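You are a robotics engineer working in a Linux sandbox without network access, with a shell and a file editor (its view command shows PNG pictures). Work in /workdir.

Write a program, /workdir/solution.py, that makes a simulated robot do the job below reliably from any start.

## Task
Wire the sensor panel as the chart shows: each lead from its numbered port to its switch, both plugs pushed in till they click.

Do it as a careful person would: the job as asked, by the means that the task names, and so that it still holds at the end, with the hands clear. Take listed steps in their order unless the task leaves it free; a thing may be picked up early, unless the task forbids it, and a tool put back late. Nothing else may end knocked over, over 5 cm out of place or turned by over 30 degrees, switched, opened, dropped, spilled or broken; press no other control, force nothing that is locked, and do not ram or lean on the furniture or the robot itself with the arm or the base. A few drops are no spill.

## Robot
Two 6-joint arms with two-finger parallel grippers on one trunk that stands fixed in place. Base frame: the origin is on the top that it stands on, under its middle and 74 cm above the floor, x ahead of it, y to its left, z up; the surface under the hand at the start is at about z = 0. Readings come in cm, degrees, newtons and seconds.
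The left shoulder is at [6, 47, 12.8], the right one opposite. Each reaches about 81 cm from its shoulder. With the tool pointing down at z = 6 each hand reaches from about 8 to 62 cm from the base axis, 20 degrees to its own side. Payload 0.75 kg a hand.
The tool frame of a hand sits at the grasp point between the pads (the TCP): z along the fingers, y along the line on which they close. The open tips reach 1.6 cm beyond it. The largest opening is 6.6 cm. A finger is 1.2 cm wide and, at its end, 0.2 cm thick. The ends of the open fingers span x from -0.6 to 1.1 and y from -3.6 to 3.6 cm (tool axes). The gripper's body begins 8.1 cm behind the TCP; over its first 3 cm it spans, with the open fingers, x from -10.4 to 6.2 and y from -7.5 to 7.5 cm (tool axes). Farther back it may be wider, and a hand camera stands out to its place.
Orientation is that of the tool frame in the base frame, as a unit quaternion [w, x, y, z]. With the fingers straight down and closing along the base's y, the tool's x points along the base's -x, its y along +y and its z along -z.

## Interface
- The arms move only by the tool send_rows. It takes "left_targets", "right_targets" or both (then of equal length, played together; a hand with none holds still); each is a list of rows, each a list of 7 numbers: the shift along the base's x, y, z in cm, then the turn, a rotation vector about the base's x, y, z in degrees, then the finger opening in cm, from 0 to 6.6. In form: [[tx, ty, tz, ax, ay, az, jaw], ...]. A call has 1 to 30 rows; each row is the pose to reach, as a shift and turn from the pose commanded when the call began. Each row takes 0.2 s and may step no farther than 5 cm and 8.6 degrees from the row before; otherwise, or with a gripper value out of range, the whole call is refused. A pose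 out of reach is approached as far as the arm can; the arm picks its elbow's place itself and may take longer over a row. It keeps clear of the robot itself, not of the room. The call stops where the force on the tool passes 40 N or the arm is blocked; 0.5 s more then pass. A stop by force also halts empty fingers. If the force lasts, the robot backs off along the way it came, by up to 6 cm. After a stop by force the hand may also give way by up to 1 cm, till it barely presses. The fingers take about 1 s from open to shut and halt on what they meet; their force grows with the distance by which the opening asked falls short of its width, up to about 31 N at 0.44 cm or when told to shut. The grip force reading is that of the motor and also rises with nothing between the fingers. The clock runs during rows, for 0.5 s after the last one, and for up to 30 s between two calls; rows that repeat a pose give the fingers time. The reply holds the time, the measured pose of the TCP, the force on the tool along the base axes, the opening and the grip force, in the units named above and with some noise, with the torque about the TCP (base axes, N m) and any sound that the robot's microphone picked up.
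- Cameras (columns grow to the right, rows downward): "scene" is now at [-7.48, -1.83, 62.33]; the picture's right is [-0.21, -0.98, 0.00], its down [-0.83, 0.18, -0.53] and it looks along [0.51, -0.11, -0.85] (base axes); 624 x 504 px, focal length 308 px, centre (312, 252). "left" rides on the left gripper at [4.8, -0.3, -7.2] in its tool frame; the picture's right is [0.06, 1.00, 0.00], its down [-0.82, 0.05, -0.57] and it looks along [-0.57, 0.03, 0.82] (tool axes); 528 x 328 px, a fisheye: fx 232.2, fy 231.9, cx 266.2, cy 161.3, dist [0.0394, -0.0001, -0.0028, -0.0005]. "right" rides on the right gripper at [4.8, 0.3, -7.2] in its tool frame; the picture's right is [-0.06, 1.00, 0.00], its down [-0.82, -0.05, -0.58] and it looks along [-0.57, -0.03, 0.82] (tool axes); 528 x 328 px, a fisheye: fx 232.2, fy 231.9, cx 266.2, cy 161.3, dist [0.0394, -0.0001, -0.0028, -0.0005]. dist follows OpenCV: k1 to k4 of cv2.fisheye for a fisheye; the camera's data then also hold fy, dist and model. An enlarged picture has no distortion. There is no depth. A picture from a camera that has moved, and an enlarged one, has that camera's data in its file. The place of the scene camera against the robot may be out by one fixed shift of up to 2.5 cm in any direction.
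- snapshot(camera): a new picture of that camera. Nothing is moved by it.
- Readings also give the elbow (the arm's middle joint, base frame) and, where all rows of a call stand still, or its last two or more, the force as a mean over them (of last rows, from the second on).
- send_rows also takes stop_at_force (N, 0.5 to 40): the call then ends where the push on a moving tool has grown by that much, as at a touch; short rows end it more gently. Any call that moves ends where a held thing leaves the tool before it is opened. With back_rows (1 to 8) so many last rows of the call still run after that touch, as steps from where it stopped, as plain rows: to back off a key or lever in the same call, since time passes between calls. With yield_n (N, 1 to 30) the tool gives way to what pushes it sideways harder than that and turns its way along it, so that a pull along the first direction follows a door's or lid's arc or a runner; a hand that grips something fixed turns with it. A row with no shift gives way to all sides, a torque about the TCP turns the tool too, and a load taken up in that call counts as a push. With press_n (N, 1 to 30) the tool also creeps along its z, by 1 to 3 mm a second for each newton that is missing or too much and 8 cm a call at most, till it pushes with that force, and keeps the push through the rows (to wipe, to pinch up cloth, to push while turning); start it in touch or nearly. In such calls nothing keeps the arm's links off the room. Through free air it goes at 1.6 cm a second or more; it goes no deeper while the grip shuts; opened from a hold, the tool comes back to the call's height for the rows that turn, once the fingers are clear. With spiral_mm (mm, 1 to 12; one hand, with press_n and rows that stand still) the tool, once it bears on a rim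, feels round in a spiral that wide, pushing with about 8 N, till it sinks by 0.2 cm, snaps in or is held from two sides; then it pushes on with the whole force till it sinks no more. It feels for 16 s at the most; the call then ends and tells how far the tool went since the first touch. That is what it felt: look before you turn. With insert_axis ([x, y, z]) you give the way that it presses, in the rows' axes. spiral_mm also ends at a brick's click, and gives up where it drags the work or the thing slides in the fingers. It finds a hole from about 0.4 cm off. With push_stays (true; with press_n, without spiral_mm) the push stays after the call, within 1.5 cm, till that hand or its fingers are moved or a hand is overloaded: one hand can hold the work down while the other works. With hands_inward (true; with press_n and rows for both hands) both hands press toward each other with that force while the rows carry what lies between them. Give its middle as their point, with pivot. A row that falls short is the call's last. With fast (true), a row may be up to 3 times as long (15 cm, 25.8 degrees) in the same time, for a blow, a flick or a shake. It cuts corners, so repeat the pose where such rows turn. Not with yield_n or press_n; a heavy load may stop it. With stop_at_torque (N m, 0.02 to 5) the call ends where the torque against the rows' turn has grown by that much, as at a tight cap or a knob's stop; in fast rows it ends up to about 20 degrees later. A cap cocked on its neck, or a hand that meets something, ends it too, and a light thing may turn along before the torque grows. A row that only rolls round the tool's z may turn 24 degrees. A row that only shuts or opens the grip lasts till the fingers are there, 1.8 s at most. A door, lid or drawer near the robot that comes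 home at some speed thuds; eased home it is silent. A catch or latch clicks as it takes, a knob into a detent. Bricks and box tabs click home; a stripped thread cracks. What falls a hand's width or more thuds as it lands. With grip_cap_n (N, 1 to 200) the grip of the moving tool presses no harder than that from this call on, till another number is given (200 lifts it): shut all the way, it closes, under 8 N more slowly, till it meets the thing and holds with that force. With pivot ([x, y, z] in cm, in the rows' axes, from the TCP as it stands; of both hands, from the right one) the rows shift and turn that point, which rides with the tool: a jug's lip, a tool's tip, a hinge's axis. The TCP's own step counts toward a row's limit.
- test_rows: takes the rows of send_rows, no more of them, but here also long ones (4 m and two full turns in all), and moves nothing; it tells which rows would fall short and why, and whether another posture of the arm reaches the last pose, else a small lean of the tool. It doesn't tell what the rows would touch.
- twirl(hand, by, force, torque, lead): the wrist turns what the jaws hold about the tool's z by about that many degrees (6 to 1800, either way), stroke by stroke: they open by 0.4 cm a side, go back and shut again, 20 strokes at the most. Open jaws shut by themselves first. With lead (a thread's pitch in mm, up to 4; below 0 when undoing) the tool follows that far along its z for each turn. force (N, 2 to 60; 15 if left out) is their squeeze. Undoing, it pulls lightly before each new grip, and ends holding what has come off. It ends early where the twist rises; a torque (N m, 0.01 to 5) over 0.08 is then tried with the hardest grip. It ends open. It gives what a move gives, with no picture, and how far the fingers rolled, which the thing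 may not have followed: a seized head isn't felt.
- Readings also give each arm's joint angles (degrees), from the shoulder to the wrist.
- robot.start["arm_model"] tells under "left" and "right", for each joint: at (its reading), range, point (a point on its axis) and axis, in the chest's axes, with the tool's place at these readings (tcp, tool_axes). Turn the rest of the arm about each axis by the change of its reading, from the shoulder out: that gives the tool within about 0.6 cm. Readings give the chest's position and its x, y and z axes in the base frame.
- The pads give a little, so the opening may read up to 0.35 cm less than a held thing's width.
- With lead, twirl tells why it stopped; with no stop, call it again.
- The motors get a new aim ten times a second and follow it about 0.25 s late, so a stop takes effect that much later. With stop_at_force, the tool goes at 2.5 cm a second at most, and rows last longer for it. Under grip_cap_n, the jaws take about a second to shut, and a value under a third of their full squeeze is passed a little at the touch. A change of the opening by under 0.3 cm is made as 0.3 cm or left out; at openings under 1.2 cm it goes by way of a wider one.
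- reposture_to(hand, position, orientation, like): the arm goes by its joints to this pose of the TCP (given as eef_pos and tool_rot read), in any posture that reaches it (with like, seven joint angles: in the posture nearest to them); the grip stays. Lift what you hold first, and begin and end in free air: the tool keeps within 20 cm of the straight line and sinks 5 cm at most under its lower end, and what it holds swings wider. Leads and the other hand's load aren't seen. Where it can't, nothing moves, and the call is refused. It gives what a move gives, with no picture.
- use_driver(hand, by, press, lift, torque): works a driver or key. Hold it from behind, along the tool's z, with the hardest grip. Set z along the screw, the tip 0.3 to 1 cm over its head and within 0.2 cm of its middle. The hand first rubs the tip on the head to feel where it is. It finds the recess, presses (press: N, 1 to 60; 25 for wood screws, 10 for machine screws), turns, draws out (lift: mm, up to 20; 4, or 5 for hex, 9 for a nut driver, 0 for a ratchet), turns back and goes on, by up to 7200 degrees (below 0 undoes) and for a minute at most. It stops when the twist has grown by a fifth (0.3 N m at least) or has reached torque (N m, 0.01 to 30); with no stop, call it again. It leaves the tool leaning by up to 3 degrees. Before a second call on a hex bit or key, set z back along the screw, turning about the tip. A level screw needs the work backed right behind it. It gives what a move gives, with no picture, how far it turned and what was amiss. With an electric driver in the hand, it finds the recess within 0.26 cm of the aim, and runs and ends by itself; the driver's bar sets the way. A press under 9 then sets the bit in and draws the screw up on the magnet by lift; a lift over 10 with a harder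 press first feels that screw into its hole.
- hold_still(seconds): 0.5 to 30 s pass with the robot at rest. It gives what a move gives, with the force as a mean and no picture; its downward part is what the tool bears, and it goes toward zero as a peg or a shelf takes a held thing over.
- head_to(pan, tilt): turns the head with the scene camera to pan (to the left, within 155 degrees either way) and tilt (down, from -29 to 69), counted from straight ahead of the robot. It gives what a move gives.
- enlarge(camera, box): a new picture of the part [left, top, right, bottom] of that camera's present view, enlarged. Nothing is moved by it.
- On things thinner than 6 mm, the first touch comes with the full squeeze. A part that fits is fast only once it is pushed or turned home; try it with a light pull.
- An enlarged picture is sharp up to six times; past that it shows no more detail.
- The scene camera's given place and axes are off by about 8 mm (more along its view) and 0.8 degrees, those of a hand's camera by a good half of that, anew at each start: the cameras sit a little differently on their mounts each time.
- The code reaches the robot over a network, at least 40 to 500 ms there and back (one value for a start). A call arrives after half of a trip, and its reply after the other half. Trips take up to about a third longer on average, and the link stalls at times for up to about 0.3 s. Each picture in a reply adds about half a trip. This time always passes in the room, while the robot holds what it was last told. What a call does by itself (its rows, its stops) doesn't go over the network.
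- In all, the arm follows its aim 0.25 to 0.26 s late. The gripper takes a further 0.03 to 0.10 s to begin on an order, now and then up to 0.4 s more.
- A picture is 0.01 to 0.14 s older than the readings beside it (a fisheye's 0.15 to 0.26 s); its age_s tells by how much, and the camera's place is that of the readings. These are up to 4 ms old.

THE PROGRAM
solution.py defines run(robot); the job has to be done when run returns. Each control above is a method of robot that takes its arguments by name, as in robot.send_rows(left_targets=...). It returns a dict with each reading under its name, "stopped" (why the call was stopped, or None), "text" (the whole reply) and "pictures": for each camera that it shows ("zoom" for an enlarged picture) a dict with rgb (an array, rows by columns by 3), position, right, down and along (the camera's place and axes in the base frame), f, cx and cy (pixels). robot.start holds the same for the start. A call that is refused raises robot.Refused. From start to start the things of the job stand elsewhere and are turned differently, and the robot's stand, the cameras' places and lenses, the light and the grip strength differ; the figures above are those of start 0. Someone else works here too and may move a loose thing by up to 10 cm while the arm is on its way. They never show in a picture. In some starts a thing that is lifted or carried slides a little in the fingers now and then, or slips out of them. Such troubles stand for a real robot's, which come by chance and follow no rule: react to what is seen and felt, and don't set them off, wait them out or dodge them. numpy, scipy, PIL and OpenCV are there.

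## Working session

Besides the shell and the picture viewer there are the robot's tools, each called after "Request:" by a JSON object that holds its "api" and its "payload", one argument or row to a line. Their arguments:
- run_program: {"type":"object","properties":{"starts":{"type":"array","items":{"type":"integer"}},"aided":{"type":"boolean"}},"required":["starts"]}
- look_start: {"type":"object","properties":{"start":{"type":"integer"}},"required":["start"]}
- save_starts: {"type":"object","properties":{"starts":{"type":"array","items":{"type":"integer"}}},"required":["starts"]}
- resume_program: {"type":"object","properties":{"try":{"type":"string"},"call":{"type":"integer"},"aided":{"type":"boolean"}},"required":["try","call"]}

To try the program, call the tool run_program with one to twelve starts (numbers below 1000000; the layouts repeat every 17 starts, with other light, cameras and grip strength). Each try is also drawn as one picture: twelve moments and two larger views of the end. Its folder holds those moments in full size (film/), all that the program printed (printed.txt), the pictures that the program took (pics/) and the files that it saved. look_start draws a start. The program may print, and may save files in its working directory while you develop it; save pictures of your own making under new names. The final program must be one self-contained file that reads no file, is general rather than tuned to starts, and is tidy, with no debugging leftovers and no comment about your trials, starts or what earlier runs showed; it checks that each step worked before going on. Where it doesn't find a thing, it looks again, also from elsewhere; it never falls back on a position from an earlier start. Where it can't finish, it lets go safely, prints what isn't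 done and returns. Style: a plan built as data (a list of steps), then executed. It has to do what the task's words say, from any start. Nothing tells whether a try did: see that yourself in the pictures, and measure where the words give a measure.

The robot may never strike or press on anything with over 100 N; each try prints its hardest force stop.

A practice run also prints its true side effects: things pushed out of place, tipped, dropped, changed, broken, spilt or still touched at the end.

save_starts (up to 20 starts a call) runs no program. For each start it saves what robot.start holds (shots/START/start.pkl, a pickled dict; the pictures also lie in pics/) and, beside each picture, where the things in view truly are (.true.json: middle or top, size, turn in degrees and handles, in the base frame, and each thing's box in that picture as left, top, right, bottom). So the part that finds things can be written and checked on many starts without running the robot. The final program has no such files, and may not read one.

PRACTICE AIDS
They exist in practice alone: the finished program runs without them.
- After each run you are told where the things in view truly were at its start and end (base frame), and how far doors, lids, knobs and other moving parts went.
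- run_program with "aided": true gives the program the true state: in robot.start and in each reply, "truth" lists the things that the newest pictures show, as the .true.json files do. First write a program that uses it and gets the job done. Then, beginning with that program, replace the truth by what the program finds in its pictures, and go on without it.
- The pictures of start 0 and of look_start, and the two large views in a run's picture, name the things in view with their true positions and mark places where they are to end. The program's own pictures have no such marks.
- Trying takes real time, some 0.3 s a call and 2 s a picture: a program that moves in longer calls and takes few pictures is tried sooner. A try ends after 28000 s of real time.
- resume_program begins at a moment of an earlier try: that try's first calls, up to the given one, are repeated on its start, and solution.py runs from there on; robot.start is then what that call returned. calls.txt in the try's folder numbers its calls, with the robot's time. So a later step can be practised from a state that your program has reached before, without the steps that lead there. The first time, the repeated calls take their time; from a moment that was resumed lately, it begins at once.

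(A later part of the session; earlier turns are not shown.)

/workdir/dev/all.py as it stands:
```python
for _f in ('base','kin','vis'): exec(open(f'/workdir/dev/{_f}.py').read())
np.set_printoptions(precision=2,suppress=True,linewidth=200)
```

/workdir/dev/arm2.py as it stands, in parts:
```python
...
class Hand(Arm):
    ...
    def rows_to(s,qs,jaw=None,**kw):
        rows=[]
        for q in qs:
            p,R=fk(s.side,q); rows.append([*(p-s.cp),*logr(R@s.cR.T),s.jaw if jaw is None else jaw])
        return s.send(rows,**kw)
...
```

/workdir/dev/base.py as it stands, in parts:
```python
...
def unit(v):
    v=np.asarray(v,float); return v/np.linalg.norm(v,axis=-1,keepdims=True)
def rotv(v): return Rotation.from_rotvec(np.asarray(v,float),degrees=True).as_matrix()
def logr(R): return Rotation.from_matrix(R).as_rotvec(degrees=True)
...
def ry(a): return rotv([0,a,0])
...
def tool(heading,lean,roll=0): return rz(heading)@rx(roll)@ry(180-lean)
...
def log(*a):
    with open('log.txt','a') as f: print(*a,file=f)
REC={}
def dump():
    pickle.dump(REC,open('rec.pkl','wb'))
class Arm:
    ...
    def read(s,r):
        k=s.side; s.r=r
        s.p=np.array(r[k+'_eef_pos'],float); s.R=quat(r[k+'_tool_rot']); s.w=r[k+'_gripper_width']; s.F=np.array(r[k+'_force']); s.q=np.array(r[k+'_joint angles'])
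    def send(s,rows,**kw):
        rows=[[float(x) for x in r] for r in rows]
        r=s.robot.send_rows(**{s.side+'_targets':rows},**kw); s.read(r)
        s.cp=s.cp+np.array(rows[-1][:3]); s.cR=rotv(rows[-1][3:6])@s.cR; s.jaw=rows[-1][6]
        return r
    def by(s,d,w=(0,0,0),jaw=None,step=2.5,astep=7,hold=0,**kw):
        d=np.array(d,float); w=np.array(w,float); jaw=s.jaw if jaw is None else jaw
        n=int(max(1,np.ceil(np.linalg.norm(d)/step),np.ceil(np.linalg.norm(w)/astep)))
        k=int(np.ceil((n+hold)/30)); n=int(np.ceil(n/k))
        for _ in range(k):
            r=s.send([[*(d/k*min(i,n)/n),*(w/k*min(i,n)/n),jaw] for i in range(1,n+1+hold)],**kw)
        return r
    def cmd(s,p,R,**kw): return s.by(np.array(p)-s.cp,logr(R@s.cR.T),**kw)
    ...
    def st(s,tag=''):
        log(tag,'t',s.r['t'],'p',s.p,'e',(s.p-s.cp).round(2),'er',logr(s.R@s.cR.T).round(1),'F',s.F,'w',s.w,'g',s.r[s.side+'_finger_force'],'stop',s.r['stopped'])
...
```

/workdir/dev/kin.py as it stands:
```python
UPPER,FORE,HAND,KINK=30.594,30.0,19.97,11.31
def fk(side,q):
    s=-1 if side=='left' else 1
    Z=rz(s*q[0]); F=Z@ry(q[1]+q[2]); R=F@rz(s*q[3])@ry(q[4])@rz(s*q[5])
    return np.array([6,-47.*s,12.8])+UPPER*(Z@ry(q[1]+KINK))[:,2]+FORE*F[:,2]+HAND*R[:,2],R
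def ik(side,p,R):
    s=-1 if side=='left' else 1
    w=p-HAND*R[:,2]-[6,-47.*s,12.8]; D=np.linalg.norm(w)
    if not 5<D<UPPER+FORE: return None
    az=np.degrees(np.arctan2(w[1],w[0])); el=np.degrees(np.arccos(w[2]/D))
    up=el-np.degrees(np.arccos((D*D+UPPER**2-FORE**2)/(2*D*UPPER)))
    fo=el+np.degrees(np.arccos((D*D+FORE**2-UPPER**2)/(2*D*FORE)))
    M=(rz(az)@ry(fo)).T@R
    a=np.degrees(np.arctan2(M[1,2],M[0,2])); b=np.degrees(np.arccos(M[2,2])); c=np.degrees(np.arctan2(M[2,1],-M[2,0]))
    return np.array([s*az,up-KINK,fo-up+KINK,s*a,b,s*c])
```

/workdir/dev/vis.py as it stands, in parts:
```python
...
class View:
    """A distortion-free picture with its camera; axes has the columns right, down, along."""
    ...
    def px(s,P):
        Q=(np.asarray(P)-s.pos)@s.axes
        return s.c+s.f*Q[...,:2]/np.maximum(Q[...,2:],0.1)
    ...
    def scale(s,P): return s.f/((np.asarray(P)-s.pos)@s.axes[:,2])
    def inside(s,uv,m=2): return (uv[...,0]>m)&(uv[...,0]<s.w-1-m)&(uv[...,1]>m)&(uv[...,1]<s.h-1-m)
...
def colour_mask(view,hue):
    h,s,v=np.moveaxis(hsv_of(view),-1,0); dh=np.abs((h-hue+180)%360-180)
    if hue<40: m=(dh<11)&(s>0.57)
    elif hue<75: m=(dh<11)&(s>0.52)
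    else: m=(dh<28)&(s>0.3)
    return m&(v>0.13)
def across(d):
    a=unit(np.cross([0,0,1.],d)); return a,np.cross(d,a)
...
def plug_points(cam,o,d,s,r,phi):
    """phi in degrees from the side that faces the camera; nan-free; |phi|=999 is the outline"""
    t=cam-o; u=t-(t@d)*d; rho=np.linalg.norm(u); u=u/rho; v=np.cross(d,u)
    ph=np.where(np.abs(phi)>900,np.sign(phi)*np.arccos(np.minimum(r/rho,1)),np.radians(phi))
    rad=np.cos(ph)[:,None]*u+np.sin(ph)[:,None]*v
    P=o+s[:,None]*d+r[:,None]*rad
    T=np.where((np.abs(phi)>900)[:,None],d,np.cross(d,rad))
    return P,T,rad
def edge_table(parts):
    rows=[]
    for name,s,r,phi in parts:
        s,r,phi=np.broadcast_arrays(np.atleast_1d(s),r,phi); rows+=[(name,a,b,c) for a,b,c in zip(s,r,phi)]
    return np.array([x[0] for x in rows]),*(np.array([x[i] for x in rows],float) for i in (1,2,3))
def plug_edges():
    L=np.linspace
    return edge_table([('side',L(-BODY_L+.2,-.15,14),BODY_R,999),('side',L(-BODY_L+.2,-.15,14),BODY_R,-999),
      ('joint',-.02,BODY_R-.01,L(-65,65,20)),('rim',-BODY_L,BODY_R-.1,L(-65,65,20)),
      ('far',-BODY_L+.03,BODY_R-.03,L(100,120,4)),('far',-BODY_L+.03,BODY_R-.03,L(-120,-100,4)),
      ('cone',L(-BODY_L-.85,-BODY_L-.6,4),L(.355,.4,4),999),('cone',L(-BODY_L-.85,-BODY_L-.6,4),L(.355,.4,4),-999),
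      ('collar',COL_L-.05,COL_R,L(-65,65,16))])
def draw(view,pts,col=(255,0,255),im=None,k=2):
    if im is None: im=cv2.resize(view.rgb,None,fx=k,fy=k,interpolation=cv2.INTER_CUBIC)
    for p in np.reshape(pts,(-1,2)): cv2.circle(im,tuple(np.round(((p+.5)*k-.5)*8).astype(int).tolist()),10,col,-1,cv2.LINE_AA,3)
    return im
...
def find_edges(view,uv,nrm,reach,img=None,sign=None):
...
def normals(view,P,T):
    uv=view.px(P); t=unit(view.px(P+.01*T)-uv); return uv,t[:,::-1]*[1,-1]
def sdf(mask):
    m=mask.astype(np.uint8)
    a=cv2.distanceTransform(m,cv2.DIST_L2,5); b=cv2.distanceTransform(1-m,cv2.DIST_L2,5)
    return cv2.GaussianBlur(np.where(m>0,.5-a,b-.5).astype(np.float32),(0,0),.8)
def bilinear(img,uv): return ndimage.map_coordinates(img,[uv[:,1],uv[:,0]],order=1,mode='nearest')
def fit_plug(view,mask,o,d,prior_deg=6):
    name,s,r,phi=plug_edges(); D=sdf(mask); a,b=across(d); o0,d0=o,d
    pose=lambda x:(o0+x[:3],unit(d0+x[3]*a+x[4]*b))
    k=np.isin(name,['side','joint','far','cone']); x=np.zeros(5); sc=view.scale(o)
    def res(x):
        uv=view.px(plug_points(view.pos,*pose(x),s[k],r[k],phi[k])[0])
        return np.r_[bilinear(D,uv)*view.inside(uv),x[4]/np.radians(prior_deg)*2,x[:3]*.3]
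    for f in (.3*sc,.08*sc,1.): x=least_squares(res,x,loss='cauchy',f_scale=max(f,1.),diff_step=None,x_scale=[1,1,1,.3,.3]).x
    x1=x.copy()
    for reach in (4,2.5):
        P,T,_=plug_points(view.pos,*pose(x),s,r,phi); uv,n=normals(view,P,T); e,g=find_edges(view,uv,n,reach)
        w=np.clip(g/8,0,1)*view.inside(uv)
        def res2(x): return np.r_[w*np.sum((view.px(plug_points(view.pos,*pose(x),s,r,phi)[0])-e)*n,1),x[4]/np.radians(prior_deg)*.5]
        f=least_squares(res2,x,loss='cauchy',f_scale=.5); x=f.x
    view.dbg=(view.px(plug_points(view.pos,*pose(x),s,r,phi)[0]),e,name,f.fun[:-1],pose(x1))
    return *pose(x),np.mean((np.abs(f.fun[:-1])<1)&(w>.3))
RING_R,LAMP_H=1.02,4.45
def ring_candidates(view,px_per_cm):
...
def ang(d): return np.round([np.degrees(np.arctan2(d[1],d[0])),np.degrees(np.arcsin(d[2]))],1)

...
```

View /workdir/v/a.png

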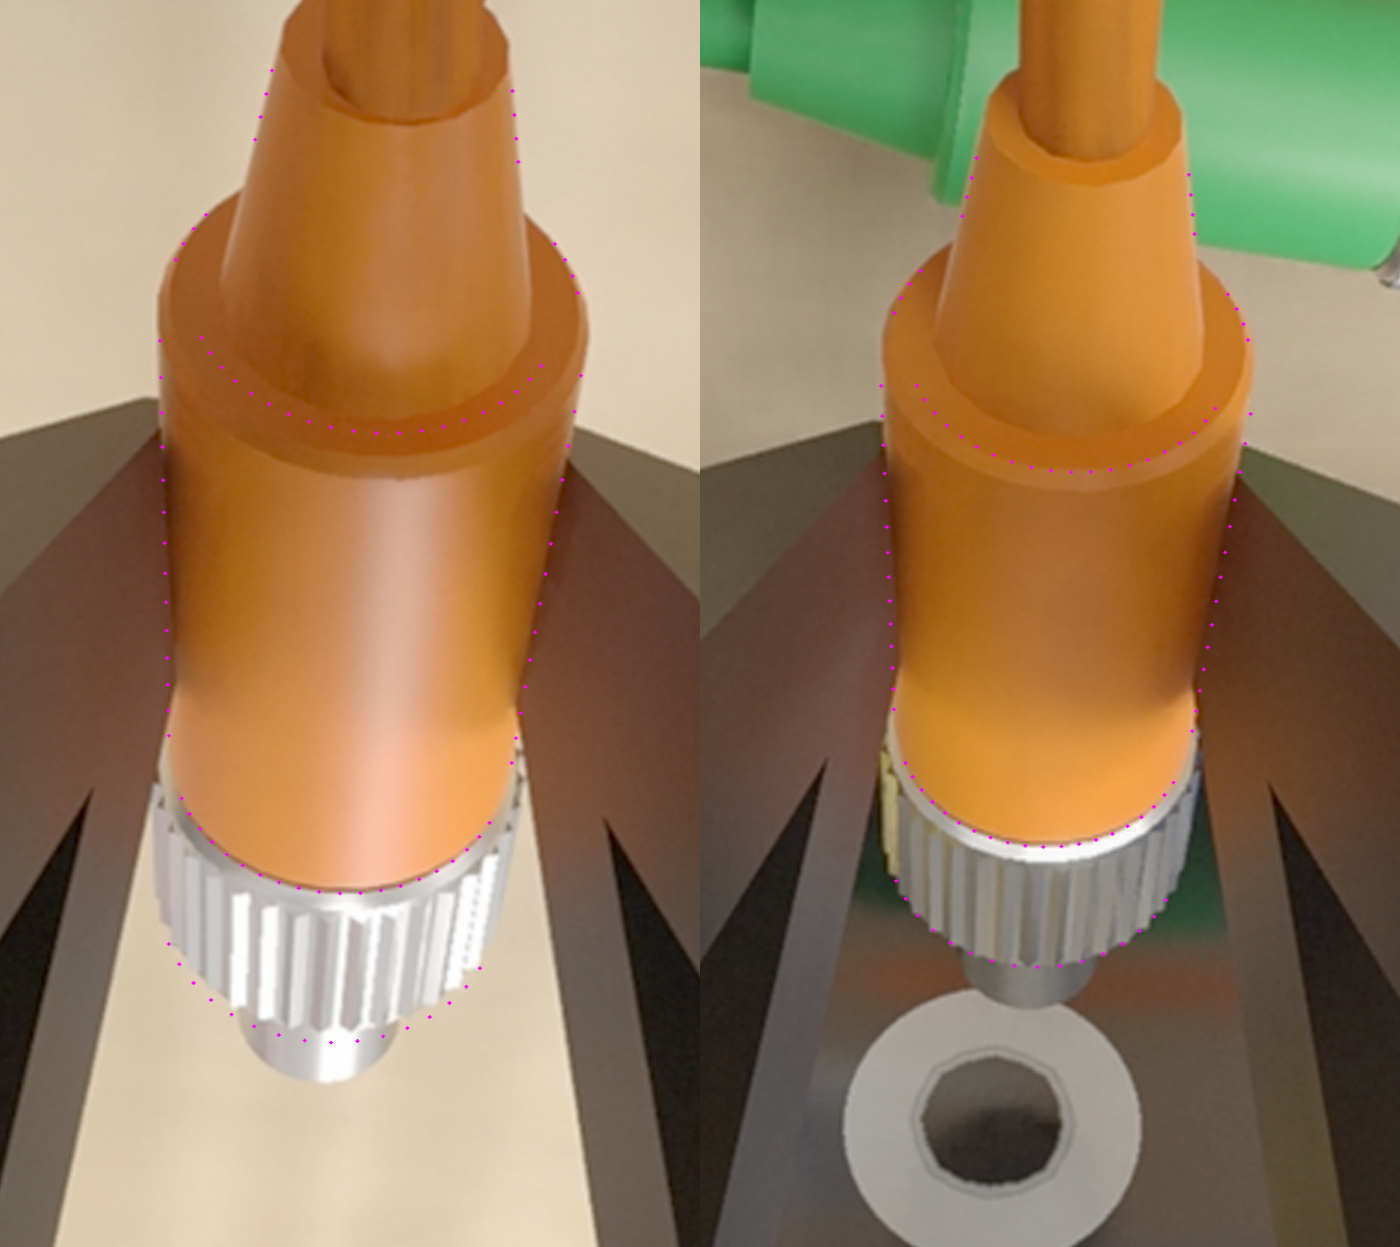

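```bash
cd /workdir; python3 - <<'E'
s=open('dev/vis.py').read()
a=s.index("def plug_edges():"); b=s.index("def draw(")
s=s[:a]+'''DIM=dict(rj=.69,lb=2.5,ch=.1,ri=.6,rc0=.5,lc=1.0,rc1=.33,lk=1.05,rk=.76,lp=2.18,rp=.38)
def plug_edges(held=False,D=DIM):
    L=np.linspace; near=L(-60,60,13); far=np.r_[L(95,122,5),L(-122,-95,5)]; lb=D['lb']; end=-lb-D['lc']
    side=np.r_[L(-2.35,-2.05,4),L(-.25,-.1,2)] if held else L(-2.35,-.15,12)
    t=L(.35,.9,6); cone=(-lb-t*D['lc'],D['rc0']+t*(D['rc1']-D['rc0']))
    return edge_table([('side',side,.7,999),('side',side,.7,-999),('joint',0,D['rj'],L(-70,70,21)),
      ('far',-lb+D['ch'],.7,far),('cone',*cone,999),('cone',*cone,-999),('step',end,D['rc1'],np.r_[L(100,118,3),L(-118,-100,3)]),
      ('rim',-lb+D['ch'],.7,near),('rim2',-lb,D['ri'],near),('base',-lb,D['rc0'],near),('end',end,D['rc1'],near[::2]),
      ('collar',D['lk'],D['rk'],near),('pin',D['lp'],D['rp'],L(-55,55,9))])
'''+s[b:]
a=s.index("def fit_plug("); b=s.index("RING_R,LAMP_H")
s=s[:a]+'''def fit_plug(view,mask,o,d,held=False,prior_deg=8):
    name,s,r,phi=plug_edges(held); D=sdf(mask); a,b=across(d); sc=view.scale(o)
    pose=lambda x:(o+x[:3],unit(d+x[3]*a+x[4]*b))
    outline=np.isin(name,['side','joint','far','cone','step'])
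    def pixels(x,k=slice(None)): return view.px(plug_points(view.pos,*pose(x),s[k],r[k],phi[k])[0])
    def off_mask(x):
        uv=pixels(x,outline)
        return np.r_[bilinear(D,uv)*view.inside(uv),x[4]/np.radians(prior_deg),x[:3]*.3]
    x=np.zeros(5)
    for f in (.3*sc,.08*sc,1.): x=least_squares(off_mask,x,loss='cauchy',f_scale=max(f,1.),x_scale=[1,1,1,.3,.3],max_nfev=25).x
    x1=x.copy(); best=None
    for tilt in np.radians([0,-2,2,-4,4]):
        x=x1+[0,0,0,0,tilt]
        for reach in (3,2,2):
            P,T,_=plug_points(view.pos,*pose(x),s,r,phi); uv,n=normals(view,P,T); e,g=find_edges(view,uv,n,reach)
            w=np.clip(g/np.where(outline,8,4),0,1)*view.inside(uv); miss=np.sum((uv-e)*n,1)
            J=np.stack([np.sum((pixels(x+1e-4*k)-uv)*n,1)/1e-4 for k in np.eye(5)],1); dx=np.zeros(5)
            for _ in range(5):
                W=w/(1+((miss+J@dx)/.5)**2); dx=-np.linalg.solve(J.T@(W[:,None]*J)+np.eye(5),J.T@(W*miss))
            x=x+dx; miss=miss+J@dx
        score=np.mean(w/(1+(miss/.6)**2))
        if best is None or score>best[0]: best=score,x; view.dbg=(pixels(x),e,name,miss,pose(x1),n,w)
    return *pose(best[1]),best[0]
'''+s[b:]
s=s.replace("RING_R,LAMP_H=1.02,4.45","RING_R,LAMP_H=.96,4.2")
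open('dev/vis.py','w').write(s)
E
cat > dev/t_p3.py <<'E'
exec(open('dev/all.py').read())
import time
data=[]
for run,ks in (('004',range(2,9)),('005',range(2,15))):
  R=pickle.load(open(f'runs/{run}_start0/rec.pkl','rb'))
  for i in ks:
    r=R[f'left{i}']; v=View(r['pic'],r['R']@r['shift']); held=i>=5
    t=min([t for t in r['truth'] if t['name']=='orange plug'],key=lambda t:np.linalg.norm(t['centre']-r['p']))
    if held: d=r['R']@ry(t['tilt']-91 if i>10 else 0).T@unit([-.88,0,.475]); o=r['p']+r['R']@[-.67,0,1.6 if i<11 else 1.2]
    else: o=np.array([30.44,26.03,.9]); d=unit([0,1,0])
    data.append([v,colour_mask(v,25),o,d,held,t,r])
for it in range(3):
    obs=[]; t0=time.time()
    for D in data:
        v,m,o,d,held,t,r=D
        o,d,q=fit_plug(v,m,o,d,held)
        if it!=1: print(held,(o-.6*d-t['centre']).round(2),'pitch',ang(d)[1],'mask',ang(v.dbg[4][1])[1],'true',t['tilt']-90,'q %.2f'%q,((o-r['p'])@r['R']),(o-v.dbg[4][0]))
        if q>.45: obs.append((v,o,d,held,v.dbg[1],v.dbg[5],v.dbg[6]))
    print((time.time()-t0)/len(data))
    keys=list(DIM)
    def res(z):
        Dm=dict(zip(keys,z[:len(keys)])); out=[]; tabs={h:plug_edges(h,Dm) for h in (True,False)}
        for j,(v,o,d,held,e,n,w) in enumerate(obs):
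            x=z[len(keys)+5*j:][:5]; a,b=across(d); _,s,r,phi=tabs[held]
            out.append(w*np.sum((v.px(plug_points(v.pos,o+x[:3],unit(d+x[3]*a+x[4]*b),s,r,phi)[0])-e)*n,1))
        return np.concatenate(out)
    z=least_squares(res,np.r_[list(DIM.values()),np.zeros(5*len(obs))],loss='cauchy',f_scale=.5,max_nfev=15).x
    DIM.update(zip(keys,z[:len(keys)].round(3).tolist())); print(DIM)
E
python3 dev/t_p3.py
```

```text
False [-0.57 -0.12  0.22] pitch -3.4 mask -5.9 true 1 q 0.57 [0.37 0.3  3.07] [-0.03  0.18 -0.14]
False [-0.56 -0.02  0.16] pitch -1.7 mask -2.7 true 1 q 0.54 [ 0.13 -0.13  3.43] [-0.    0.14 -0.13]
False [-0.53 -0.05  0.19] pitch -2.1 mask -2.4 true 1 q 0.51 [-0.6  -0.06  1.71] [-0.01  0.07 -0.03]
True [-0.46 -0.07  0.24] pitch -3.4 mask -4.1 true 1 q 0.45 [-0.61  0.15  1.52] [-0.01  0.14 -0.07]
True [-0.48 -0.02  0.11] pitch -0.5 mask -1.0 true 2 q 0.46 [-0.68  0.18  1.53] [-0.   -0.    0.01]
True [-0.19  0.5   0.03] pitch -2.2 mask -4.0 true 1 q 0.51 [-0.77  0.03  1.67] [ 0.12  0.01 -0.05]
True [-0.14  0.56  0.05] pitch 0.8 mask -0.4 true 4 q 0.49 [-0.74  0.02  1.69] [ 0.08  0.01 -0.03]
False [-0.56 -0.13  0.23] pitch -3.4 mask -6.2 true 1 q 0.56 [0.4  0.3  3.11] [-0.03  0.18 -0.14]
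False [-0.58 -0.03  0.13] pitch -1.7 mask -4.2 true 1 q 0.55 [ 0.14 -0.02  3.54] [-0.    0.14 -0.11]
False [-0.51 -0.03  0.19] pitch -2.2 mask -2.8 true 1 q 0.50 [-0.58  0.09  1.79] [-0.01  0.08 -0.04]
True [-0.48 -0.68  0.65] pitch -9.7 mask -8.7 true 1 q 0.35 [-0.17  0.1   1.15] [ 0.01  0.1  -0.02]
True [-0.49 -0.07  0.12] pitch -0.3 mask -0.2 true 2 q 0.49 [-0.66  0.19  1.78] [-0.   -0.02  0.02]
True [-0.23  0.51  0.07] pitch -2.3 mask -1.6 true 1 q 0.56 [-0.72  0.01  1.82] [-0.06  0.01  0.05]
True [-0.22  0.55 -0.01] pitch 2.8 mask 1.2 true 5 q 0.53 [-0.7   0.    1.87] [ 0.04  0.01 -0.01]
True [-0.16  0.48  0.06] pitch -0.5 mask -2.0 true 2 q 0.52 [-0.74  0.02  1.93] [ 0.12  0.01 -0.05]
True [-0.14  0.46  0.02] pitch 4.3 mask 2.6 true 8 q 0.48 [-0.76  0.    1.81] [ 0.1   0.01 -0.04]
True [-0.12  0.49  0.01] pitch 19.2 mask 13.3 true 22 q 0.62 [-0.81  0.07  1.45] [ 0.1   0.04 -0.  ]
True [-0.23  0.5  -0.02] pitch 22.8 mask 15.8 true 31 q 0.46 [-0.73  0.02  1.18] [-0.01  0.01  0.06]
True [-0.19  0.41  0.03] pitch 33.9 mask 33.3 true 37 q 0.60 [-0.6   0.08  0.99] [ 0.12  0.02 -0.09]
True [-0.11  0.47  0.01] pitch 25.5 mask 24.3 true 36 q 0.52 [-0.48  0.07  1.01] [-0.08  0.02  0.07]
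0.06029068231582642
{'rj': 0.693, 'lb': 2.464, 'ch': 0.089, 'ri': 0.635, 'rc0': 0.507, 'lc': 0.971, 'rc1': 0.326, 'lk': 1.021, 'rk': 0.749, 'lp': 2.147, 'rp': 0.39}
0.06492775678634644
{'rj': 0.689, 'lb': 2.435, 'ch': 0.072, 'ri': 0.656, 'rc0': 0.509, 'lc': 0.965, 'rc1': 0.329, 'lk': 1.0, 'rk': 0.741, 'lp': 2.106, 'rp': 0.385}
False [-0.56 -0.13  0.25] pitch -0.9 mask -3.7 true 1 q 0.75 [0.36 0.29 3.02] [-0.03  0.2  -0.14]
False [-0.56 -0.08  0.24] pitch -0.7 mask -2.3 true 1 q 0.77 [ 0.15 -0.13  3.33] [-0.    0.13 -0.09]
False [-0.53 -0.1   0.22] pitch -0.6 mask -0.2 true 1 q 0.74 [-0.58 -0.06  1.65] [-0.01  0.04 -0.02]
True [-0.46 -0.07  0.22] pitch -0.7 mask -1.3 true 1 q 0.66 [-0.62  0.15  1.51] [-0.01  0.12 -0.06]
True [-0.48 -0.07  0.13] pitch 0.8 mask 1.2 true 2 q 0.71 [-0.65  0.17  1.48] [ 0.   -0.05  0.03]
True [-0.26  0.5   0.07] pitch -1.0 mask -2.3 true 1 q 0.78 [-0.73  0.03  1.6 ] [ 0.06  0.   -0.02]
True [-0.19  0.55  0.08] pitch 2.1 mask 1.6 true 4 q 0.76 [-0.71  0.02  1.63] [ 0.04  0.   -0.01]
False [-0.56 -0.14  0.26] pitch -0.9 mask -4.1 true 1 q 0.77 [0.39 0.29 3.05] [-0.03  0.22 -0.15]
False [-0.58 -0.08  0.2 ] pitch -0.6 mask -1.8 true 1 q 0.79 [ 0.15 -0.02  3.44] [-0.    0.12 -0.08]
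False [-0.51 -0.08  0.22] pitch -0.6 mask -0.7 true 1 q 0.76 [-0.56  0.08  1.73] [-0.01  0.06 -0.02]
True [-0.53 -0.14  0.25] pitch -0.9 mask -3.8 true 1 q 0.65 [-0.53  0.13  1.67] [-0.01  0.41 -0.23]
True [-0.48 -0.14  0.16] pitch 1.0 mask 1.4 true 2 q 0.73 [-0.62  0.18  1.7 ] [ 0.   -0.05  0.04]
True [-0.26  0.51  0.09] pitch -0.9 mask 0.9 true 1 q 0.76 [-0.7   0.01  1.78] [-0.09  0.01  0.06]
True [-0.28  0.55  0.04] pitch 3.4 mask 2.9 true 5 q 0.76 [-0.67  0.    1.8 ] [0.01 0.01 0.01]
True [-0.26  0.48  0.12] pitch 0.4 mask 0.2 true 2 q 0.80 [-0.68  0.01  1.82] [ 0.03  0.   -0.  ]
True [-0.23  0.46  0.08] pitch 5.5 mask 5.0 true 8 q 0.79 [-0.71  0.    1.7 ] [ 0.04  0.   -0.01]
True [-0.29  0.48  0.13] pitch 20.2 mask 17.4 true 22 q 0.73 [-0.7   0.06  1.26] [0.01 0.02 0.03]
True [-0.32  0.51  0.06] pitch 29.3 mask 23.9 true 31 q 0.70 [-0.69  0.04  0.99] [-0.04  0.02  0.08]
True [-0.29  0.41  0.11] pitch 34.2 mask 30.4 true 37 q 0.72 [-0.54  0.08  0.87] [-0.05  0.02  0.05]
True [-0.27  0.47  0.11] pitch 33.9 mask 30.5 true 36 q 0.71 [-0.37  0.08  0.76] [-0.05  0.01  0.03]
0.06775201559066772
{'rj': 0.687, 'lb': 2.43, 'ch': 0.068, 'ri': 0.665, 'rc0': 0.508, 'lc': 0.965, 'rc1': 0.33, 'lk': 0.994, 'rk': 0.739, 'lp': 2.095, 'rp': 0.383}
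```

```bash
cd /workdir; sed -i 's/^DIM=.*/DIM=dict(rj=.687,lb=2.43,ch=.068,ri=.665,rc0=.508,lc=.965,rc1=.33,lk=.994,rk=.74,lp=2.1,rp=.383)/' dev/vis.py; cat >> dev/kin.py <<'E'
def jacobian(side,q):
    """cm and radians of the tool per radian of each joint"""
    p,R=fk(side,q); cols=[]
    for k in np.eye(6)*.01:
        p1,R1=fk(side,q+k); cols.append(np.r_[p1-p,np.radians(logr(R1@R.T))]/np.radians(.01))
    return np.array(cols).T
E
cat > dev/t_k.py <<'E'
exec(open('dev/all.py').read())
import re
R=pickle.load(open('runs/005_start0/rec.pkl','rb')); r=R['left11']
for run,pre,cR in (('003','ax',tool(0,25)),('005','push',rotv([1.4,1.3,1]).T@r['R'])):
  U=[];T=[]
  for l in open(f'runs/{run}_start0/log.txt'):
    if not l.startswith(pre): continue
    p,e,er,F=[np.array(x.split(),float) for x in re.findall(r'\[(.*?)\]',l)]
    q=ik('left',p,rotv(er)@cR); U.append(ik('left',p-e,cR)-q); T.append(jacobian('left',q)[:3].T@F/100)
  U=np.array(U);T=np.array(T)
  for j in range(5):
    k,b=np.polyfit(U[:,j],T[:,j],1); print(run,j,'K %.2f Nm/deg  zero at u=%.2f  r %.2f range u %.2f %.2f'%(-k,-b/k,np.corrcoef(U[:,j],T[:,j])[0,1],U[:,j].min(),U[:,j].max()))
E
python3 dev/t_k.py
```

```text
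003 0 K 1.32 Nm/deg  zero at u=-0.22  r -0.31 range u -0.56 -0.03
003 1 K 0.21 Nm/deg  zero at u=0.37  r -0.13 range u -1.50 0.33
003 2 K 4.12 Nm/deg  zero at u=-0.46  r -0.90 range u -1.04 0.11
003 3 K -1.19 Nm/deg  zero at u=0.66  r 0.73 range u 0.43 0.91
003 4 K -2.42 Nm/deg  zero at u=-0.23  r 0.44 range u -0.71 0.09
005 0 K 1.13 Nm/deg  zero at u=-0.76  r -0.84 range u -2.98 -1.75
005 1 K 6.58 Nm/deg  zero at u=0.33  r -0.83 range u -0.38 0.12
005 2 K 4.43 Nm/deg  zero at u=-0.38  r -0.94 range u -2.81 -1.66
005 3 K 0.89 Nm/deg  zero at u=1.80  r -0.97 range u -1.17 0.49
005 4 K 3.09 Nm/deg  zero at u=0.28  r -0.87 range u -1.68 -0.84
```

```bash
cd /workdir; python3 - <<'E'
s=open('dev/base.py').read()
s=s.replace("s.jaw=rows[-1][6]\n","s.jaw=rows[-1][6]\n        REC.setdefault('moves',[]).append(dict(side=s.side,cp=s.cp,cR=s.cR,p=s.p,R=s.R,r={k:v for k,v in r.items() if k not in('pictures','truth')}))\n")
open('dev/base.py','w').write(s)
E
cat > dev/e3.py <<'E'
def run(robot):
  try:
    rng=np.random.default_rng(0)
    H=Hand(robot,'right'); R=tool(0,25)
    H.cmd([36,-54,12],R,jaw=0); H.cmd([36,-54,1.5],R,hold=2); H.cmd([36,-54,-1.5],R,hold=2); H.st('touch')
    REC['moves']=[]
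    q0=ik('right',H.cp,H.cR)
    for i in range(30):
        dq=rng.uniform(-1,1,6)*[.8,.8,.8,1.5,1.2,1.5]
        H.rows_to([q0+dq]*3)
    H.st('end'); H.by([0,0,10])
    log(H.r['text'])
    H.by([0,0,0],[0,0,0],hold=2)
    a=H.p.copy(); r=H.by([0,0,-10],stop_at_force=6); log(r['text'][:300],r['stopped']); H.st('stopped'); b=H.p.copy()
    H.by([0,0,0],hold=2); H.st('still'); H.by([0,0,8],hold=2); H.st('up8'); log(b,H.p)
  finally: dump()
E
./mk base.py kin.py vis.py arm2.py e3.py
cat > dev/t_k.py <<'E'
exec(open('dev/all.py').read())
import glob
for d in sorted(glob.glob('runs/*'))[-3:]:
  M=pickle.load(open(d+'/rec.pkl','rb'))['moves'][:30]
  U=[];T=[]
  for m in M:
    k=m['side']; q=ik(k,m['p'],m['R']); U.append(ik(k,m['cp'],m['cR'])-q); J=jacobian(k,q)
    T.append(J[:3].T@m['r'][k+'_mean force']/100+J[3:].T@m['r'][k+'_moment'])
  U=np.array(U);T=np.array(T); print(d)
  for j in range(6):
    k,b=np.polyfit(U[:,j],T[:,j],1); print(j,'K %.2f Nm/deg  zero at u=%.2f  r %.2f range u %.2f %.2f'%(-k,-b/k,np.corrcoef(U[:,j],T[:,j])[0,1],U[:,j].min(),U[:,j].max()))
E
```

```text
(no output)
```

Request:
{"api": "run_program", "payload": {
  "starts": [0,2,6]
}}

```text
start 0: the program ran to its end; ended at 57 s after 38 calls; force stops 1, the hardest at 46 N; side effects: none; picture: runs/006_start0/film.png
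truly, at the start (base frame, cm): orange lead middle [31.7, 1.1, 0.4]; orange plug middle [31.0, 25.5, 0.7], turned 3.0 degrees; orange plug middle [31.8, -23.3, 0.7], turned 173.0 degrees; green lead middle [33.5, -15.9, 0.4]; green plug middle [35.5, 8.3, 0.7], turned 167.0 degrees; green plug middle [33.7, -40.3, 0.7], turned 1.0 degrees; yellow lead middle [11.3, -6.5, 0.3]; yellow plug middle [14.0, 17.8, 0.7], turned -3.0 degrees; yellow plug middle [8.3, -30.9, 0.7], turned 170.0 degrees; purple lead middle [25.6, -20.5, 0.3]; purple plug middle [27.1, 3.9, 0.7], turned 0.0 degrees; purple plug middle [23.8, -45.0, 0.7], turned 173.0 degrees; blue lead middle [19.4, -1.1, 0.3]; blue plug middle [20.3, 23.4, 0.7], turned 175.0 degrees; blue plug middle [18.8, -25.6, 0.7], turned 2.0 degrees; wiring chart middle [57.8, -16.1, 17.3], turned -93.0 degrees
truly, at the end (base frame, cm): orange lead middle [31.7, 1.1, 0.4]; orange plug middle [31.0, 25.5, 0.7], turned 3.0 degrees; orange plug middle [31.8, -23.3, 0.7], turned 173.0 degrees; green lead middle [33.5, -15.9, 0.4]; green plug middle [35.5, 8.3, 0.7], turned 167.0 degrees; green plug middle [33.7, -40.3, 0.7], turned 1.0 degrees; yellow lead middle [11.3, -6.5, 0.3]; yellow plug middle [14.0, 17.8, 0.7], turned -3.0 degrees; yellow plug middle [8.3, -30.9, 0.7], turned 170.0 degrees; purple lead middle [25.6, -20.5, 0.3]; purple plug middle [27.1, 3.9, 0.7], turned 0.0 degrees; purple plug middle [23.8, -45.0, 0.7], turned 173.0 degrees; blue lead middle [19.4, -1.1, 0.3]; blue plug middle [20.3, 23.4, 0.7], turned 175.0 degrees; blue plug middle [18.8, -25.6, 0.7], turned 2.0 degrees; wiring chart middle [57.8, -16.1, 17.3], turned -93.0 degrees

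start 2: the program ran to its end; ended at 52 s after 38 calls; force stops 1, the hardest at 47 N; side effects: none; picture: runs/006_start2/film.png
truly, at the start (base frame, cm): orange lead middle [26.6, 5.9, 0.5]; orange plug middle [32.0, 29.5, 0.7], turned -5.0 degrees; orange plug middle [14.4, -14.1, 1.1], turned 118.0 degrees; green lead middle [33.6, -15.2, 0.3]; green plug middle [32.7, 9.2, 0.7], turned 179.0 degrees; green plug middle [34.8, -39.7, 0.7], turned 6.0 degrees; yellow lead middle [14.9, -1.7, 0.3]; yellow plug middle [19.0, 22.5, 0.7], turned -6.0 degrees; yellow plug middle [10.6, -25.8, 0.7], turned 166.0 degrees; purple lead middle [23.7, -5.1, 0.4]; purple plug middle [23.9, 19.3, 0.7], turned 3.0 degrees; purple plug middle [24.6, -29.5, 0.7], turned -177.0 degrees; blue lead middle [24.2, -19.2, 0.3]; blue plug middle [19.2, 4.7, 0.7], turned -171.0 degrees; blue plug middle [29.4, -43.2, 0.7], turned 14.0 degrees; wiring chart middle [60.3, -8.0, 17.3], turned -80.0 degrees
truly, at the end (base frame, cm): orange lead middle [26.6, 5.9, 0.5]; orange plug middle [32.0, 29.5, 0.7], turned -5.0 degrees; orange plug middle [14.4, -14.1, 1.1], turned 118.0 degrees; green lead middle [33.6, -15.2, 0.3]; green plug middle [32.7, 9.2, 0.7], turned 179.0 degrees; green plug middle [34.8, -39.7, 0.7], turned 6.0 degrees; yellow lead middle [14.9, -1.7, 0.3]; yellow plug middle [19.0, 22.5, 0.7], turned -6.0 degrees; yellow plug middle [10.6, -25.8, 0.7], turned 166.0 degrees; purple lead middle [23.7, -5.1, 0.4]; purple plug middle [23.9, 19.3, 0.7], turned 3.0 degrees; purple plug middle [24.6, -29.5, 0.7], turned -177.0 degrees; blue lead middle [24.2, -19.2, 0.3]; blue plug middle [19.2, 4.7, 0.7], turned -171.0 degrees; blue plug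 middle [29.4, -43.2, 0.7], turned 14.0 degrees

start 6: the program ran to its end; ended at 50 s after 38 calls; force stops 1, the hardest at 51 N; side effects: none; picture: runs/006_start6/film.png
truly, at the start (base frame, cm): orange lead middle [28.6, 17.6, 0.4]; orange plug middle [33.1, 41.7, 0.7], turned -7.0 degrees; orange plug middle [22.8, -6.2, 0.8], turned 167.0 degrees; green lead middle [34.5, 1.6, 0.3]; green plug middle [33.7, 26.1, 0.7], turned 179.0 degrees; green plug middle [35.7, -22.9, 0.7], turned 6.0 degrees; yellow lead middle [12.4, 11.5, 0.3]; yellow plug middle [14.1, 36.0, 0.7], turned -1.0 degrees; yellow plug middle [10.5, -12.9, 0.7], turned 172.0 degrees; purple lead middle [25.5, 8.2, 0.3]; purple plug middle [26.1, 32.4, 0.7], turned -1.0 degrees; purple plug middle [26.3, -16.2, 0.7], turned 174.0 degrees; blue lead middle [16.1, 3.9, 0.3]; blue plug middle [18.7, 28.3, 0.7], turned 171.0 degrees; blue plug middle [13.8, -20.5, 0.7], turned -2.0 degrees; wiring chart middle [59.7, 13.1, 17.3], turned -100.0 degrees
truly, at the end (base frame, cm): orange lead middle [28.6, 17.6, 0.4]; orange plug middle [33.1, 41.7, 0.7], turned -7.0 degrees; orange plug middle [22.8, -6.2, 0.8], turned 167.0 degrees; green lead middle [34.5, 1.6, 0.3]; green plug middle [33.7, 26.1, 0.7], turned 179.0 degrees; green plug middle [35.7, -22.9, 0.7], turned 6.0 degrees; yellow lead middle [12.4, 11.5, 0.3]; yellow plug middle [14.1, 36.0, 0.7], turned -1.0 degrees; yellow plug middle [10.5, -12.9, 0.7], turned 172.0 degrees; purple lead middle [25.5, 8.2, 0.3]; purple plug middle [26.1, 32.4, 0.7], turned -1.0 degrees; purple plug middle [26.3, -16.2, 0.7], turned 174.0 degrees; blue lead middle [16.1, 3.9, 0.3]; blue plug middle [18.7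, 28.3, 0.7], turned 171.0 degrees; blue plug middle [13.8, -20.5, 0.7], turned -2.0 degrees; wiring chart middle [59.7, 13.1, 17.3], turned -100.0 degrees
```

```bash
cd /workdir; python3 dev/t_k.py; d=$(ls -d runs/* | tail -1); grep -v "^right_\|^head\|^right j" $d/log.txt | cut -c1-250
```

```text
runs/006_start0
0 K 0.75 Nm/deg  zero at u=0.46  r -0.80 range u -0.21 1.56
1 K 2.05 Nm/deg  zero at u=7.85  r -0.79 range u 7.51 8.97
2 K 3.97 Nm/deg  zero at u=0.77  r -0.97 range u 0.30 1.81
3 K 0.00 Nm/deg  zero at u=43.60  r -0.01 range u 16.91 21.50
4 K 0.30 Nm/deg  zero at u=-7.33  r -0.13 range u -7.14 -5.84
5 K 0.01 Nm/deg  zero at u=-20.17  r -0.20 range u -21.91 -17.19
runs/006_start2
0 K 0.84 Nm/deg  zero at u=0.95  r -0.84 range u -0.27 1.88
1 K 1.88 Nm/deg  zero at u=7.32  r -0.71 range u 7.12 8.52
2 K 4.03 Nm/deg  zero at u=0.92  r -0.95 range u 0.41 1.84
3 K 0.04 Nm/deg  zero at u=19.67  r -0.18 range u 16.03 19.31
4 K 1.04 Nm/deg  zero at u=-7.58  r -0.46 range u -8.09 -6.52
5 K 0.01 Nm/deg  zero at u=-15.27  r -0.13 range u -19.62 -15.77
runs/006_start6
0 K 1.05 Nm/deg  zero at u=0.12  r -0.83 range u -0.65 1.10
1 K 2.19 Nm/deg  zero at u=7.07  r -0.85 range u 6.73 8.25
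2 K 4.05 Nm/deg  zero at u=0.67  r -0.93 range u 0.17 1.60
3 K 0.01 Nm/deg  zero at u=20.97  r -0.10 range u 15.58 20.95
4 K 0.54 Nm/deg  zero at u=-6.17  r -0.29 range u -6.41 -4.94
5 K 0.02 Nm/deg  zero at u=-20.01  r -0.50 range u -21.68 -16.06
touch t 5.3 p [ 35.96 -53.8    1.82] e [-0.04  0.2   3.32] er [ 0.3 -1.1  0.3] F [-0.7  0.7  0.7] w 0.0 g 0.0 stop stopped in row 3 (right hand): the force on the tool passed its limit at 51 N (the readings are from after the stop); the commanded pos
end t 39.9 p [ 36.02 -53.66   1.79] e [ 0.33 -0.44  3.69] er [-0.8 -2.1 -0.8] F [ 0.9 -3.1  2.9] w 0.04 g 1.7 stop None
t: 41.2
left_eef_pos: [27.56, 22.3, 30.98]
left_tool_rot: [-0.003, 0.001, 1.0, 0.005]
left_force: [-0.2, 0.2, 0.5]
left_moment: [-0.04, 0.04, 0.02]
left_gripper_width: 6.61
left_finger_force: 0.0
left_joint angles: [49.0, -3.6, 0.0, 78.5, -0.1, 105.8, 48.8]
left_elbow: [8.7, 43.89, 43.1]
chest position: [-0.0, -0.0, 12.79]
chest axes: [[1.0, 0.0, 0.0], [0.0, 1.0, 0.0], [0.0, 0.0, 1.0]]
stops so far: 1, the hardest at 51 N
t: 47.4
left_eef_pos: [27.56, 22.3, 30.99]
left_tool_rot: [-0.003, 0.001, 1.0, 0.005]
left_force: [0.1, -0.6, -0.6]
left_moment: [0.0, 0.0, 0.01]
left_gripper_width: 6.61
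left_finger_force: 0.2
left_joint angles: [49.0, -3.6, 0.0, 78.5, -0.1, 105.8, 48.8]
left_elbow: [8.7, 43.89, 43.1]
stopped t 47.4 p [ 35.89 -53.16   1.8 ] e [0.2  0.06 3.7 ] er [-0.1 -1.4  0.3] F [ 2.8  0.6 -0.3] w 0.0 g 0.0 stop stopped in row 4 (right hand): the force on the tool changed by as much as was asked; the commanded pose now lies on the row's line, as
still t 48.5 p [ 35.89 -53.15   1.8 ] e [0.2  0.07 3.7 ] er [-0.  -1.4  0.2] F [ 4.9  0.7 -0.4] w 0.0 g 0.1 stop None
up8 t 50.3 p [ 35.47 -53.     9.21] e [-0.22  0.22  3.11] er [ 0.5 -0.3  0. ] F [ 1.  -0.3 -3.4] w 0.0 g 0.0 stop None
[ 35.89 -53.16   1.8 ] [ 35.47 -53.     9.21]
```

```bash
cd /workdir; grep -h "^touch\|^stopped" runs/006_start6/log.txt | sed 's/.*stop stopped/stopped/'; cat > dev/e3.py <<'E'
def run(robot):
  try:
    rng=np.random.default_rng(0)
    H=Hand(robot,'right'); R=tool(-40,25); P=np.array([50.,-52,0])
    H.cmd(P+[0,0,12],R,jaw=0); H.cmd(P+[0,0,3.5],R,hold=2,step=1.5); H.cmd(P+[0,0,-1.5],R,hold=2,step=.3); H.st('touch'); log(H.q)
    REC['moves']=[]
    q0=ik('right',H.cp,H.cR)
    for i in range(30):
        dq=rng.uniform(-1,1,6)*[1.2,1.2,.8,2,1.5,2]
        H.rows_to([q0+dq]*4)
    H.st('end'); H.by([0,0,10])
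  finally: dump()
E
./mk base.py kin.py vis.py arm2.py e3.py; sed -i 's/\[-3:\]/[-2:]/' dev/t_k.py
```

```text
stopped in row 3 (right hand): the force on the tool passed its limit at 51 N (the readings are from after the stop); the commanded pose is now the measured one
stopped in row 4 (right hand): the force on the tool changed by as much as was asked; the commanded pose now lies on the row's line, as far along as the tool got
```

Request:
{"api": "run_program", "payload": {
  "starts": [0,6],
  "aided": true
}}

```text
start 0: the program ran to its end; ended at 57 s after 34 calls; force stops 1, the hardest at 46 N; side effects: none; picture: runs/007_start0/film.png
truly, at the start (base frame, cm): orange lead middle [31.7, 1.1, 0.4]; orange plug middle [31.0, 25.5, 0.7], turned 3.0 degrees; orange plug middle [31.8, -23.3, 0.7], turned 173.0 degrees; green lead middle [33.5, -15.9, 0.4]; green plug middle [35.5, 8.3, 0.7], turned 167.0 degrees; green plug middle [33.7, -40.3, 0.7], turned 1.0 degrees; yellow lead middle [11.3, -6.5, 0.3]; yellow plug middle [14.0, 17.8, 0.7], turned -3.0 degrees; yellow plug middle [8.3, -30.9, 0.7], turned 170.0 degrees; purple lead middle [25.6, -20.5, 0.3]; purple plug middle [27.1, 3.9, 0.7], turned 0.0 degrees; purple plug middle [23.8, -45.0, 0.7], turned 173.0 degrees; blue lead middle [19.4, -1.1, 0.3]; blue plug middle [20.3, 23.4, 0.7], turned 175.0 degrees; blue plug middle [18.8, -25.6, 0.7], turned 2.0 degrees; wiring chart middle [57.8, -16.1, 17.3], turned -93.0 degrees
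truly, at the end (base frame, cm): orange lead middle [31.7, 1.1, 0.4]; orange plug middle [31.0, 25.5, 0.7], turned 3.0 degrees; orange plug middle [31.8, -23.3, 0.7], turned 173.0 degrees; green lead middle [33.5, -15.9, 0.4]; green plug middle [35.5, 8.3, 0.7], turned 167.0 degrees; green plug middle [33.7, -40.3, 0.7], turned 1.0 degrees; yellow lead middle [11.3, -6.5, 0.3]; yellow plug middle [14.0, 17.8, 0.7], turned -3.0 degrees; yellow plug middle [8.3, -30.9, 0.7], turned 170.0 degrees; purple lead middle [25.6, -20.5, 0.3]; purple plug middle [27.1, 3.9, 0.7], turned 0.0 degrees; purple plug middle [23.8, -45.0, 0.7], turned 173.0 degrees; blue lead middle [19.4, -1.1, 0.3]; blue plug middle [20.3, 23.4, 0.7], turned 175.0 degrees; blue plug middle [18.8, -25.6, 0.7], turned 2.0 degrees; wiring chart middle [57.8, -16.1, 17.3], turned -93.0 degrees

start 6: the program ran to its end; ended at 50 s after 34 calls; force stops 1, the hardest at 51 N; side effects: none; picture: runs/007_start6/film.png
truly, at the start (base frame, cm): orange lead middle [28.6, 17.6, 0.4]; orange plug middle [33.1, 41.7, 0.7], turned -7.0 degrees; orange plug middle [22.8, -6.2, 0.8], turned 167.0 degrees; green lead middle [34.5, 1.6, 0.3]; green plug middle [33.7, 26.1, 0.7], turned 179.0 degrees; green plug middle [35.7, -22.9, 0.7], turned 6.0 degrees; yellow lead middle [12.4, 11.5, 0.3]; yellow plug middle [14.1, 36.0, 0.7], turned -1.0 degrees; yellow plug middle [10.5, -12.9, 0.7], turned 172.0 degrees; purple lead middle [25.5, 8.2, 0.3]; purple plug middle [26.1, 32.4, 0.7], turned -1.0 degrees; purple plug middle [26.3, -16.2, 0.7], turned 174.0 degrees; blue lead middle [16.1, 3.9, 0.3]; blue plug middle [18.7, 28.3, 0.7], turned 171.0 degrees; blue plug middle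 [13.8, -20.5, 0.7], turned -2.0 degrees; wiring chart middle [59.7, 13.1, 17.3], turned -100.0 degrees
truly, at the end (base frame, cm): orange lead middle [28.6, 17.6, 0.4]; orange plug middle [33.1, 41.7, 0.7], turned -7.0 degrees; orange plug middle [22.8, -6.2, 0.8], turned 167.0 degrees; green lead middle [34.5, 1.6, 0.3]; green plug middle [33.7, 26.1, 0.7], turned 179.0 degrees; green plug middle [35.7, -22.9, 0.7], turned 6.0 degrees; yellow lead middle [12.4, 11.5, 0.3]; yellow plug middle [14.1, 36.0, 0.7], turned -1.0 degrees; yellow plug middle [10.5, -12.9, 0.7], turned 172.0 degrees; purple lead middle [25.5, 8.2, 0.3]; purple plug middle [26.1, 32.4, 0.7], turned -1.0 degrees; purple plug middle [26.3, -16.2, 0.7], turned 174.0 degrees; blue lead middle [16.1, 3.9, 0.3]; blue plug middle [18.7, 28.3, 0.7], turned 171.0 degrees; blue plug middle [13.8, -20.5, 0.7], turned -2.0 degrees; wiring chart middle [59.7, 13.1, 17.3], turned -100.0 degrees
```

```bash
cd /workdir; python3 dev/t_k.py; d=$(ls -d runs/* | tail -1); cat $d/log.txt | cut -c1-250
```

```text
runs/007_start0
0 K 1.03 Nm/deg  zero at u=-0.34  r -0.90 range u -1.15 1.05
1 K 2.38 Nm/deg  zero at u=3.59  r -0.83 range u 3.01 5.17
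2 K 4.55 Nm/deg  zero at u=0.49  r -0.93 range u 0.03 1.48
3 K 0.40 Nm/deg  zero at u=0.22  r -0.72 range u -0.49 1.56
4 K 1.31 Nm/deg  zero at u=-1.92  r -0.66 range u -2.41 -0.78
5 K 0.14 Nm/deg  zero at u=-1.23  r -0.51 range u -3.14 -0.46
runs/007_start6
0 K 1.08 Nm/deg  zero at u=-0.46  r -0.91 range u -1.52 0.96
1 K 2.70 Nm/deg  zero at u=4.33  r -0.89 range u 3.76 5.94
2 K 5.44 Nm/deg  zero at u=0.25  r -0.90 range u -0.28 0.97
3 K 0.45 Nm/deg  zero at u=-2.57  r -0.66 range u -3.02 -1.15
4 K 1.65 Nm/deg  zero at u=-4.32  r -0.76 range u -5.15 -3.48
5 K 0.03 Nm/deg  zero at u=2.51  r -0.18 range u 2.17 4.12
touch t 8.0 p [ 49.95 -51.83   1.91] e [-0.05  0.17  3.41] er [-1.  -1.   0.1] F [ 0.7 -0.7  0.2] w 0.0 g 0.0 stop stopped in row 12 (right hand): the force on the tool passed its limit at 51 N (the readings are from after the stop); the commanded po
[  1.4  17.4   0.  114.  -33.1  32.6  66.9]
end t 48.6 p [ 49.78 -51.57   1.89] e [ 0.6  -0.29  4.26] er [-0.9 -2.7 -0.2] F [ 4.1 -2.2  6.7] w 0.0 g 0.0 stop None
```

```bash
cd /workdir; cat > dev/e3.py <<'E'
def run(robot):
  try:
    rng=np.random.default_rng(0)
    H=Hand(robot,'right'); R=tool(-40,25); P=np.array([50.,-52,0])
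    H.cmd(P+[0,0,12],R,jaw=2); H.cmd(P+[0,0,3],R,hold=2,step=1.5)
    for i in range(14):
        H.by([0,0,-.3],hold=2); H.st('dn'); 
        if H.r['stopped']: H.cp=H.p.copy(); H.cR=H.R.copy(); break
    REC['moves']=[]
    q0=ik('right',H.cp,H.cR)
    for i in range(40):
        dq=rng.uniform(-1,1,6)*[1.5,1.2,.8,2.5,2,2]
        H.rows_to([q0+dq]*4)
        if H.r['stopped']: H.st('x'); break
    H.st('end'); H.by([0,0,10])
  finally: dump()
E
./mk base.py kin.py vis.py arm2.py e3.py; sed -i 's/\[-2:\]/[-1:]/; s/\[:30\]/[:-1]/' dev/t_k.py
```

```text
(no output)
```

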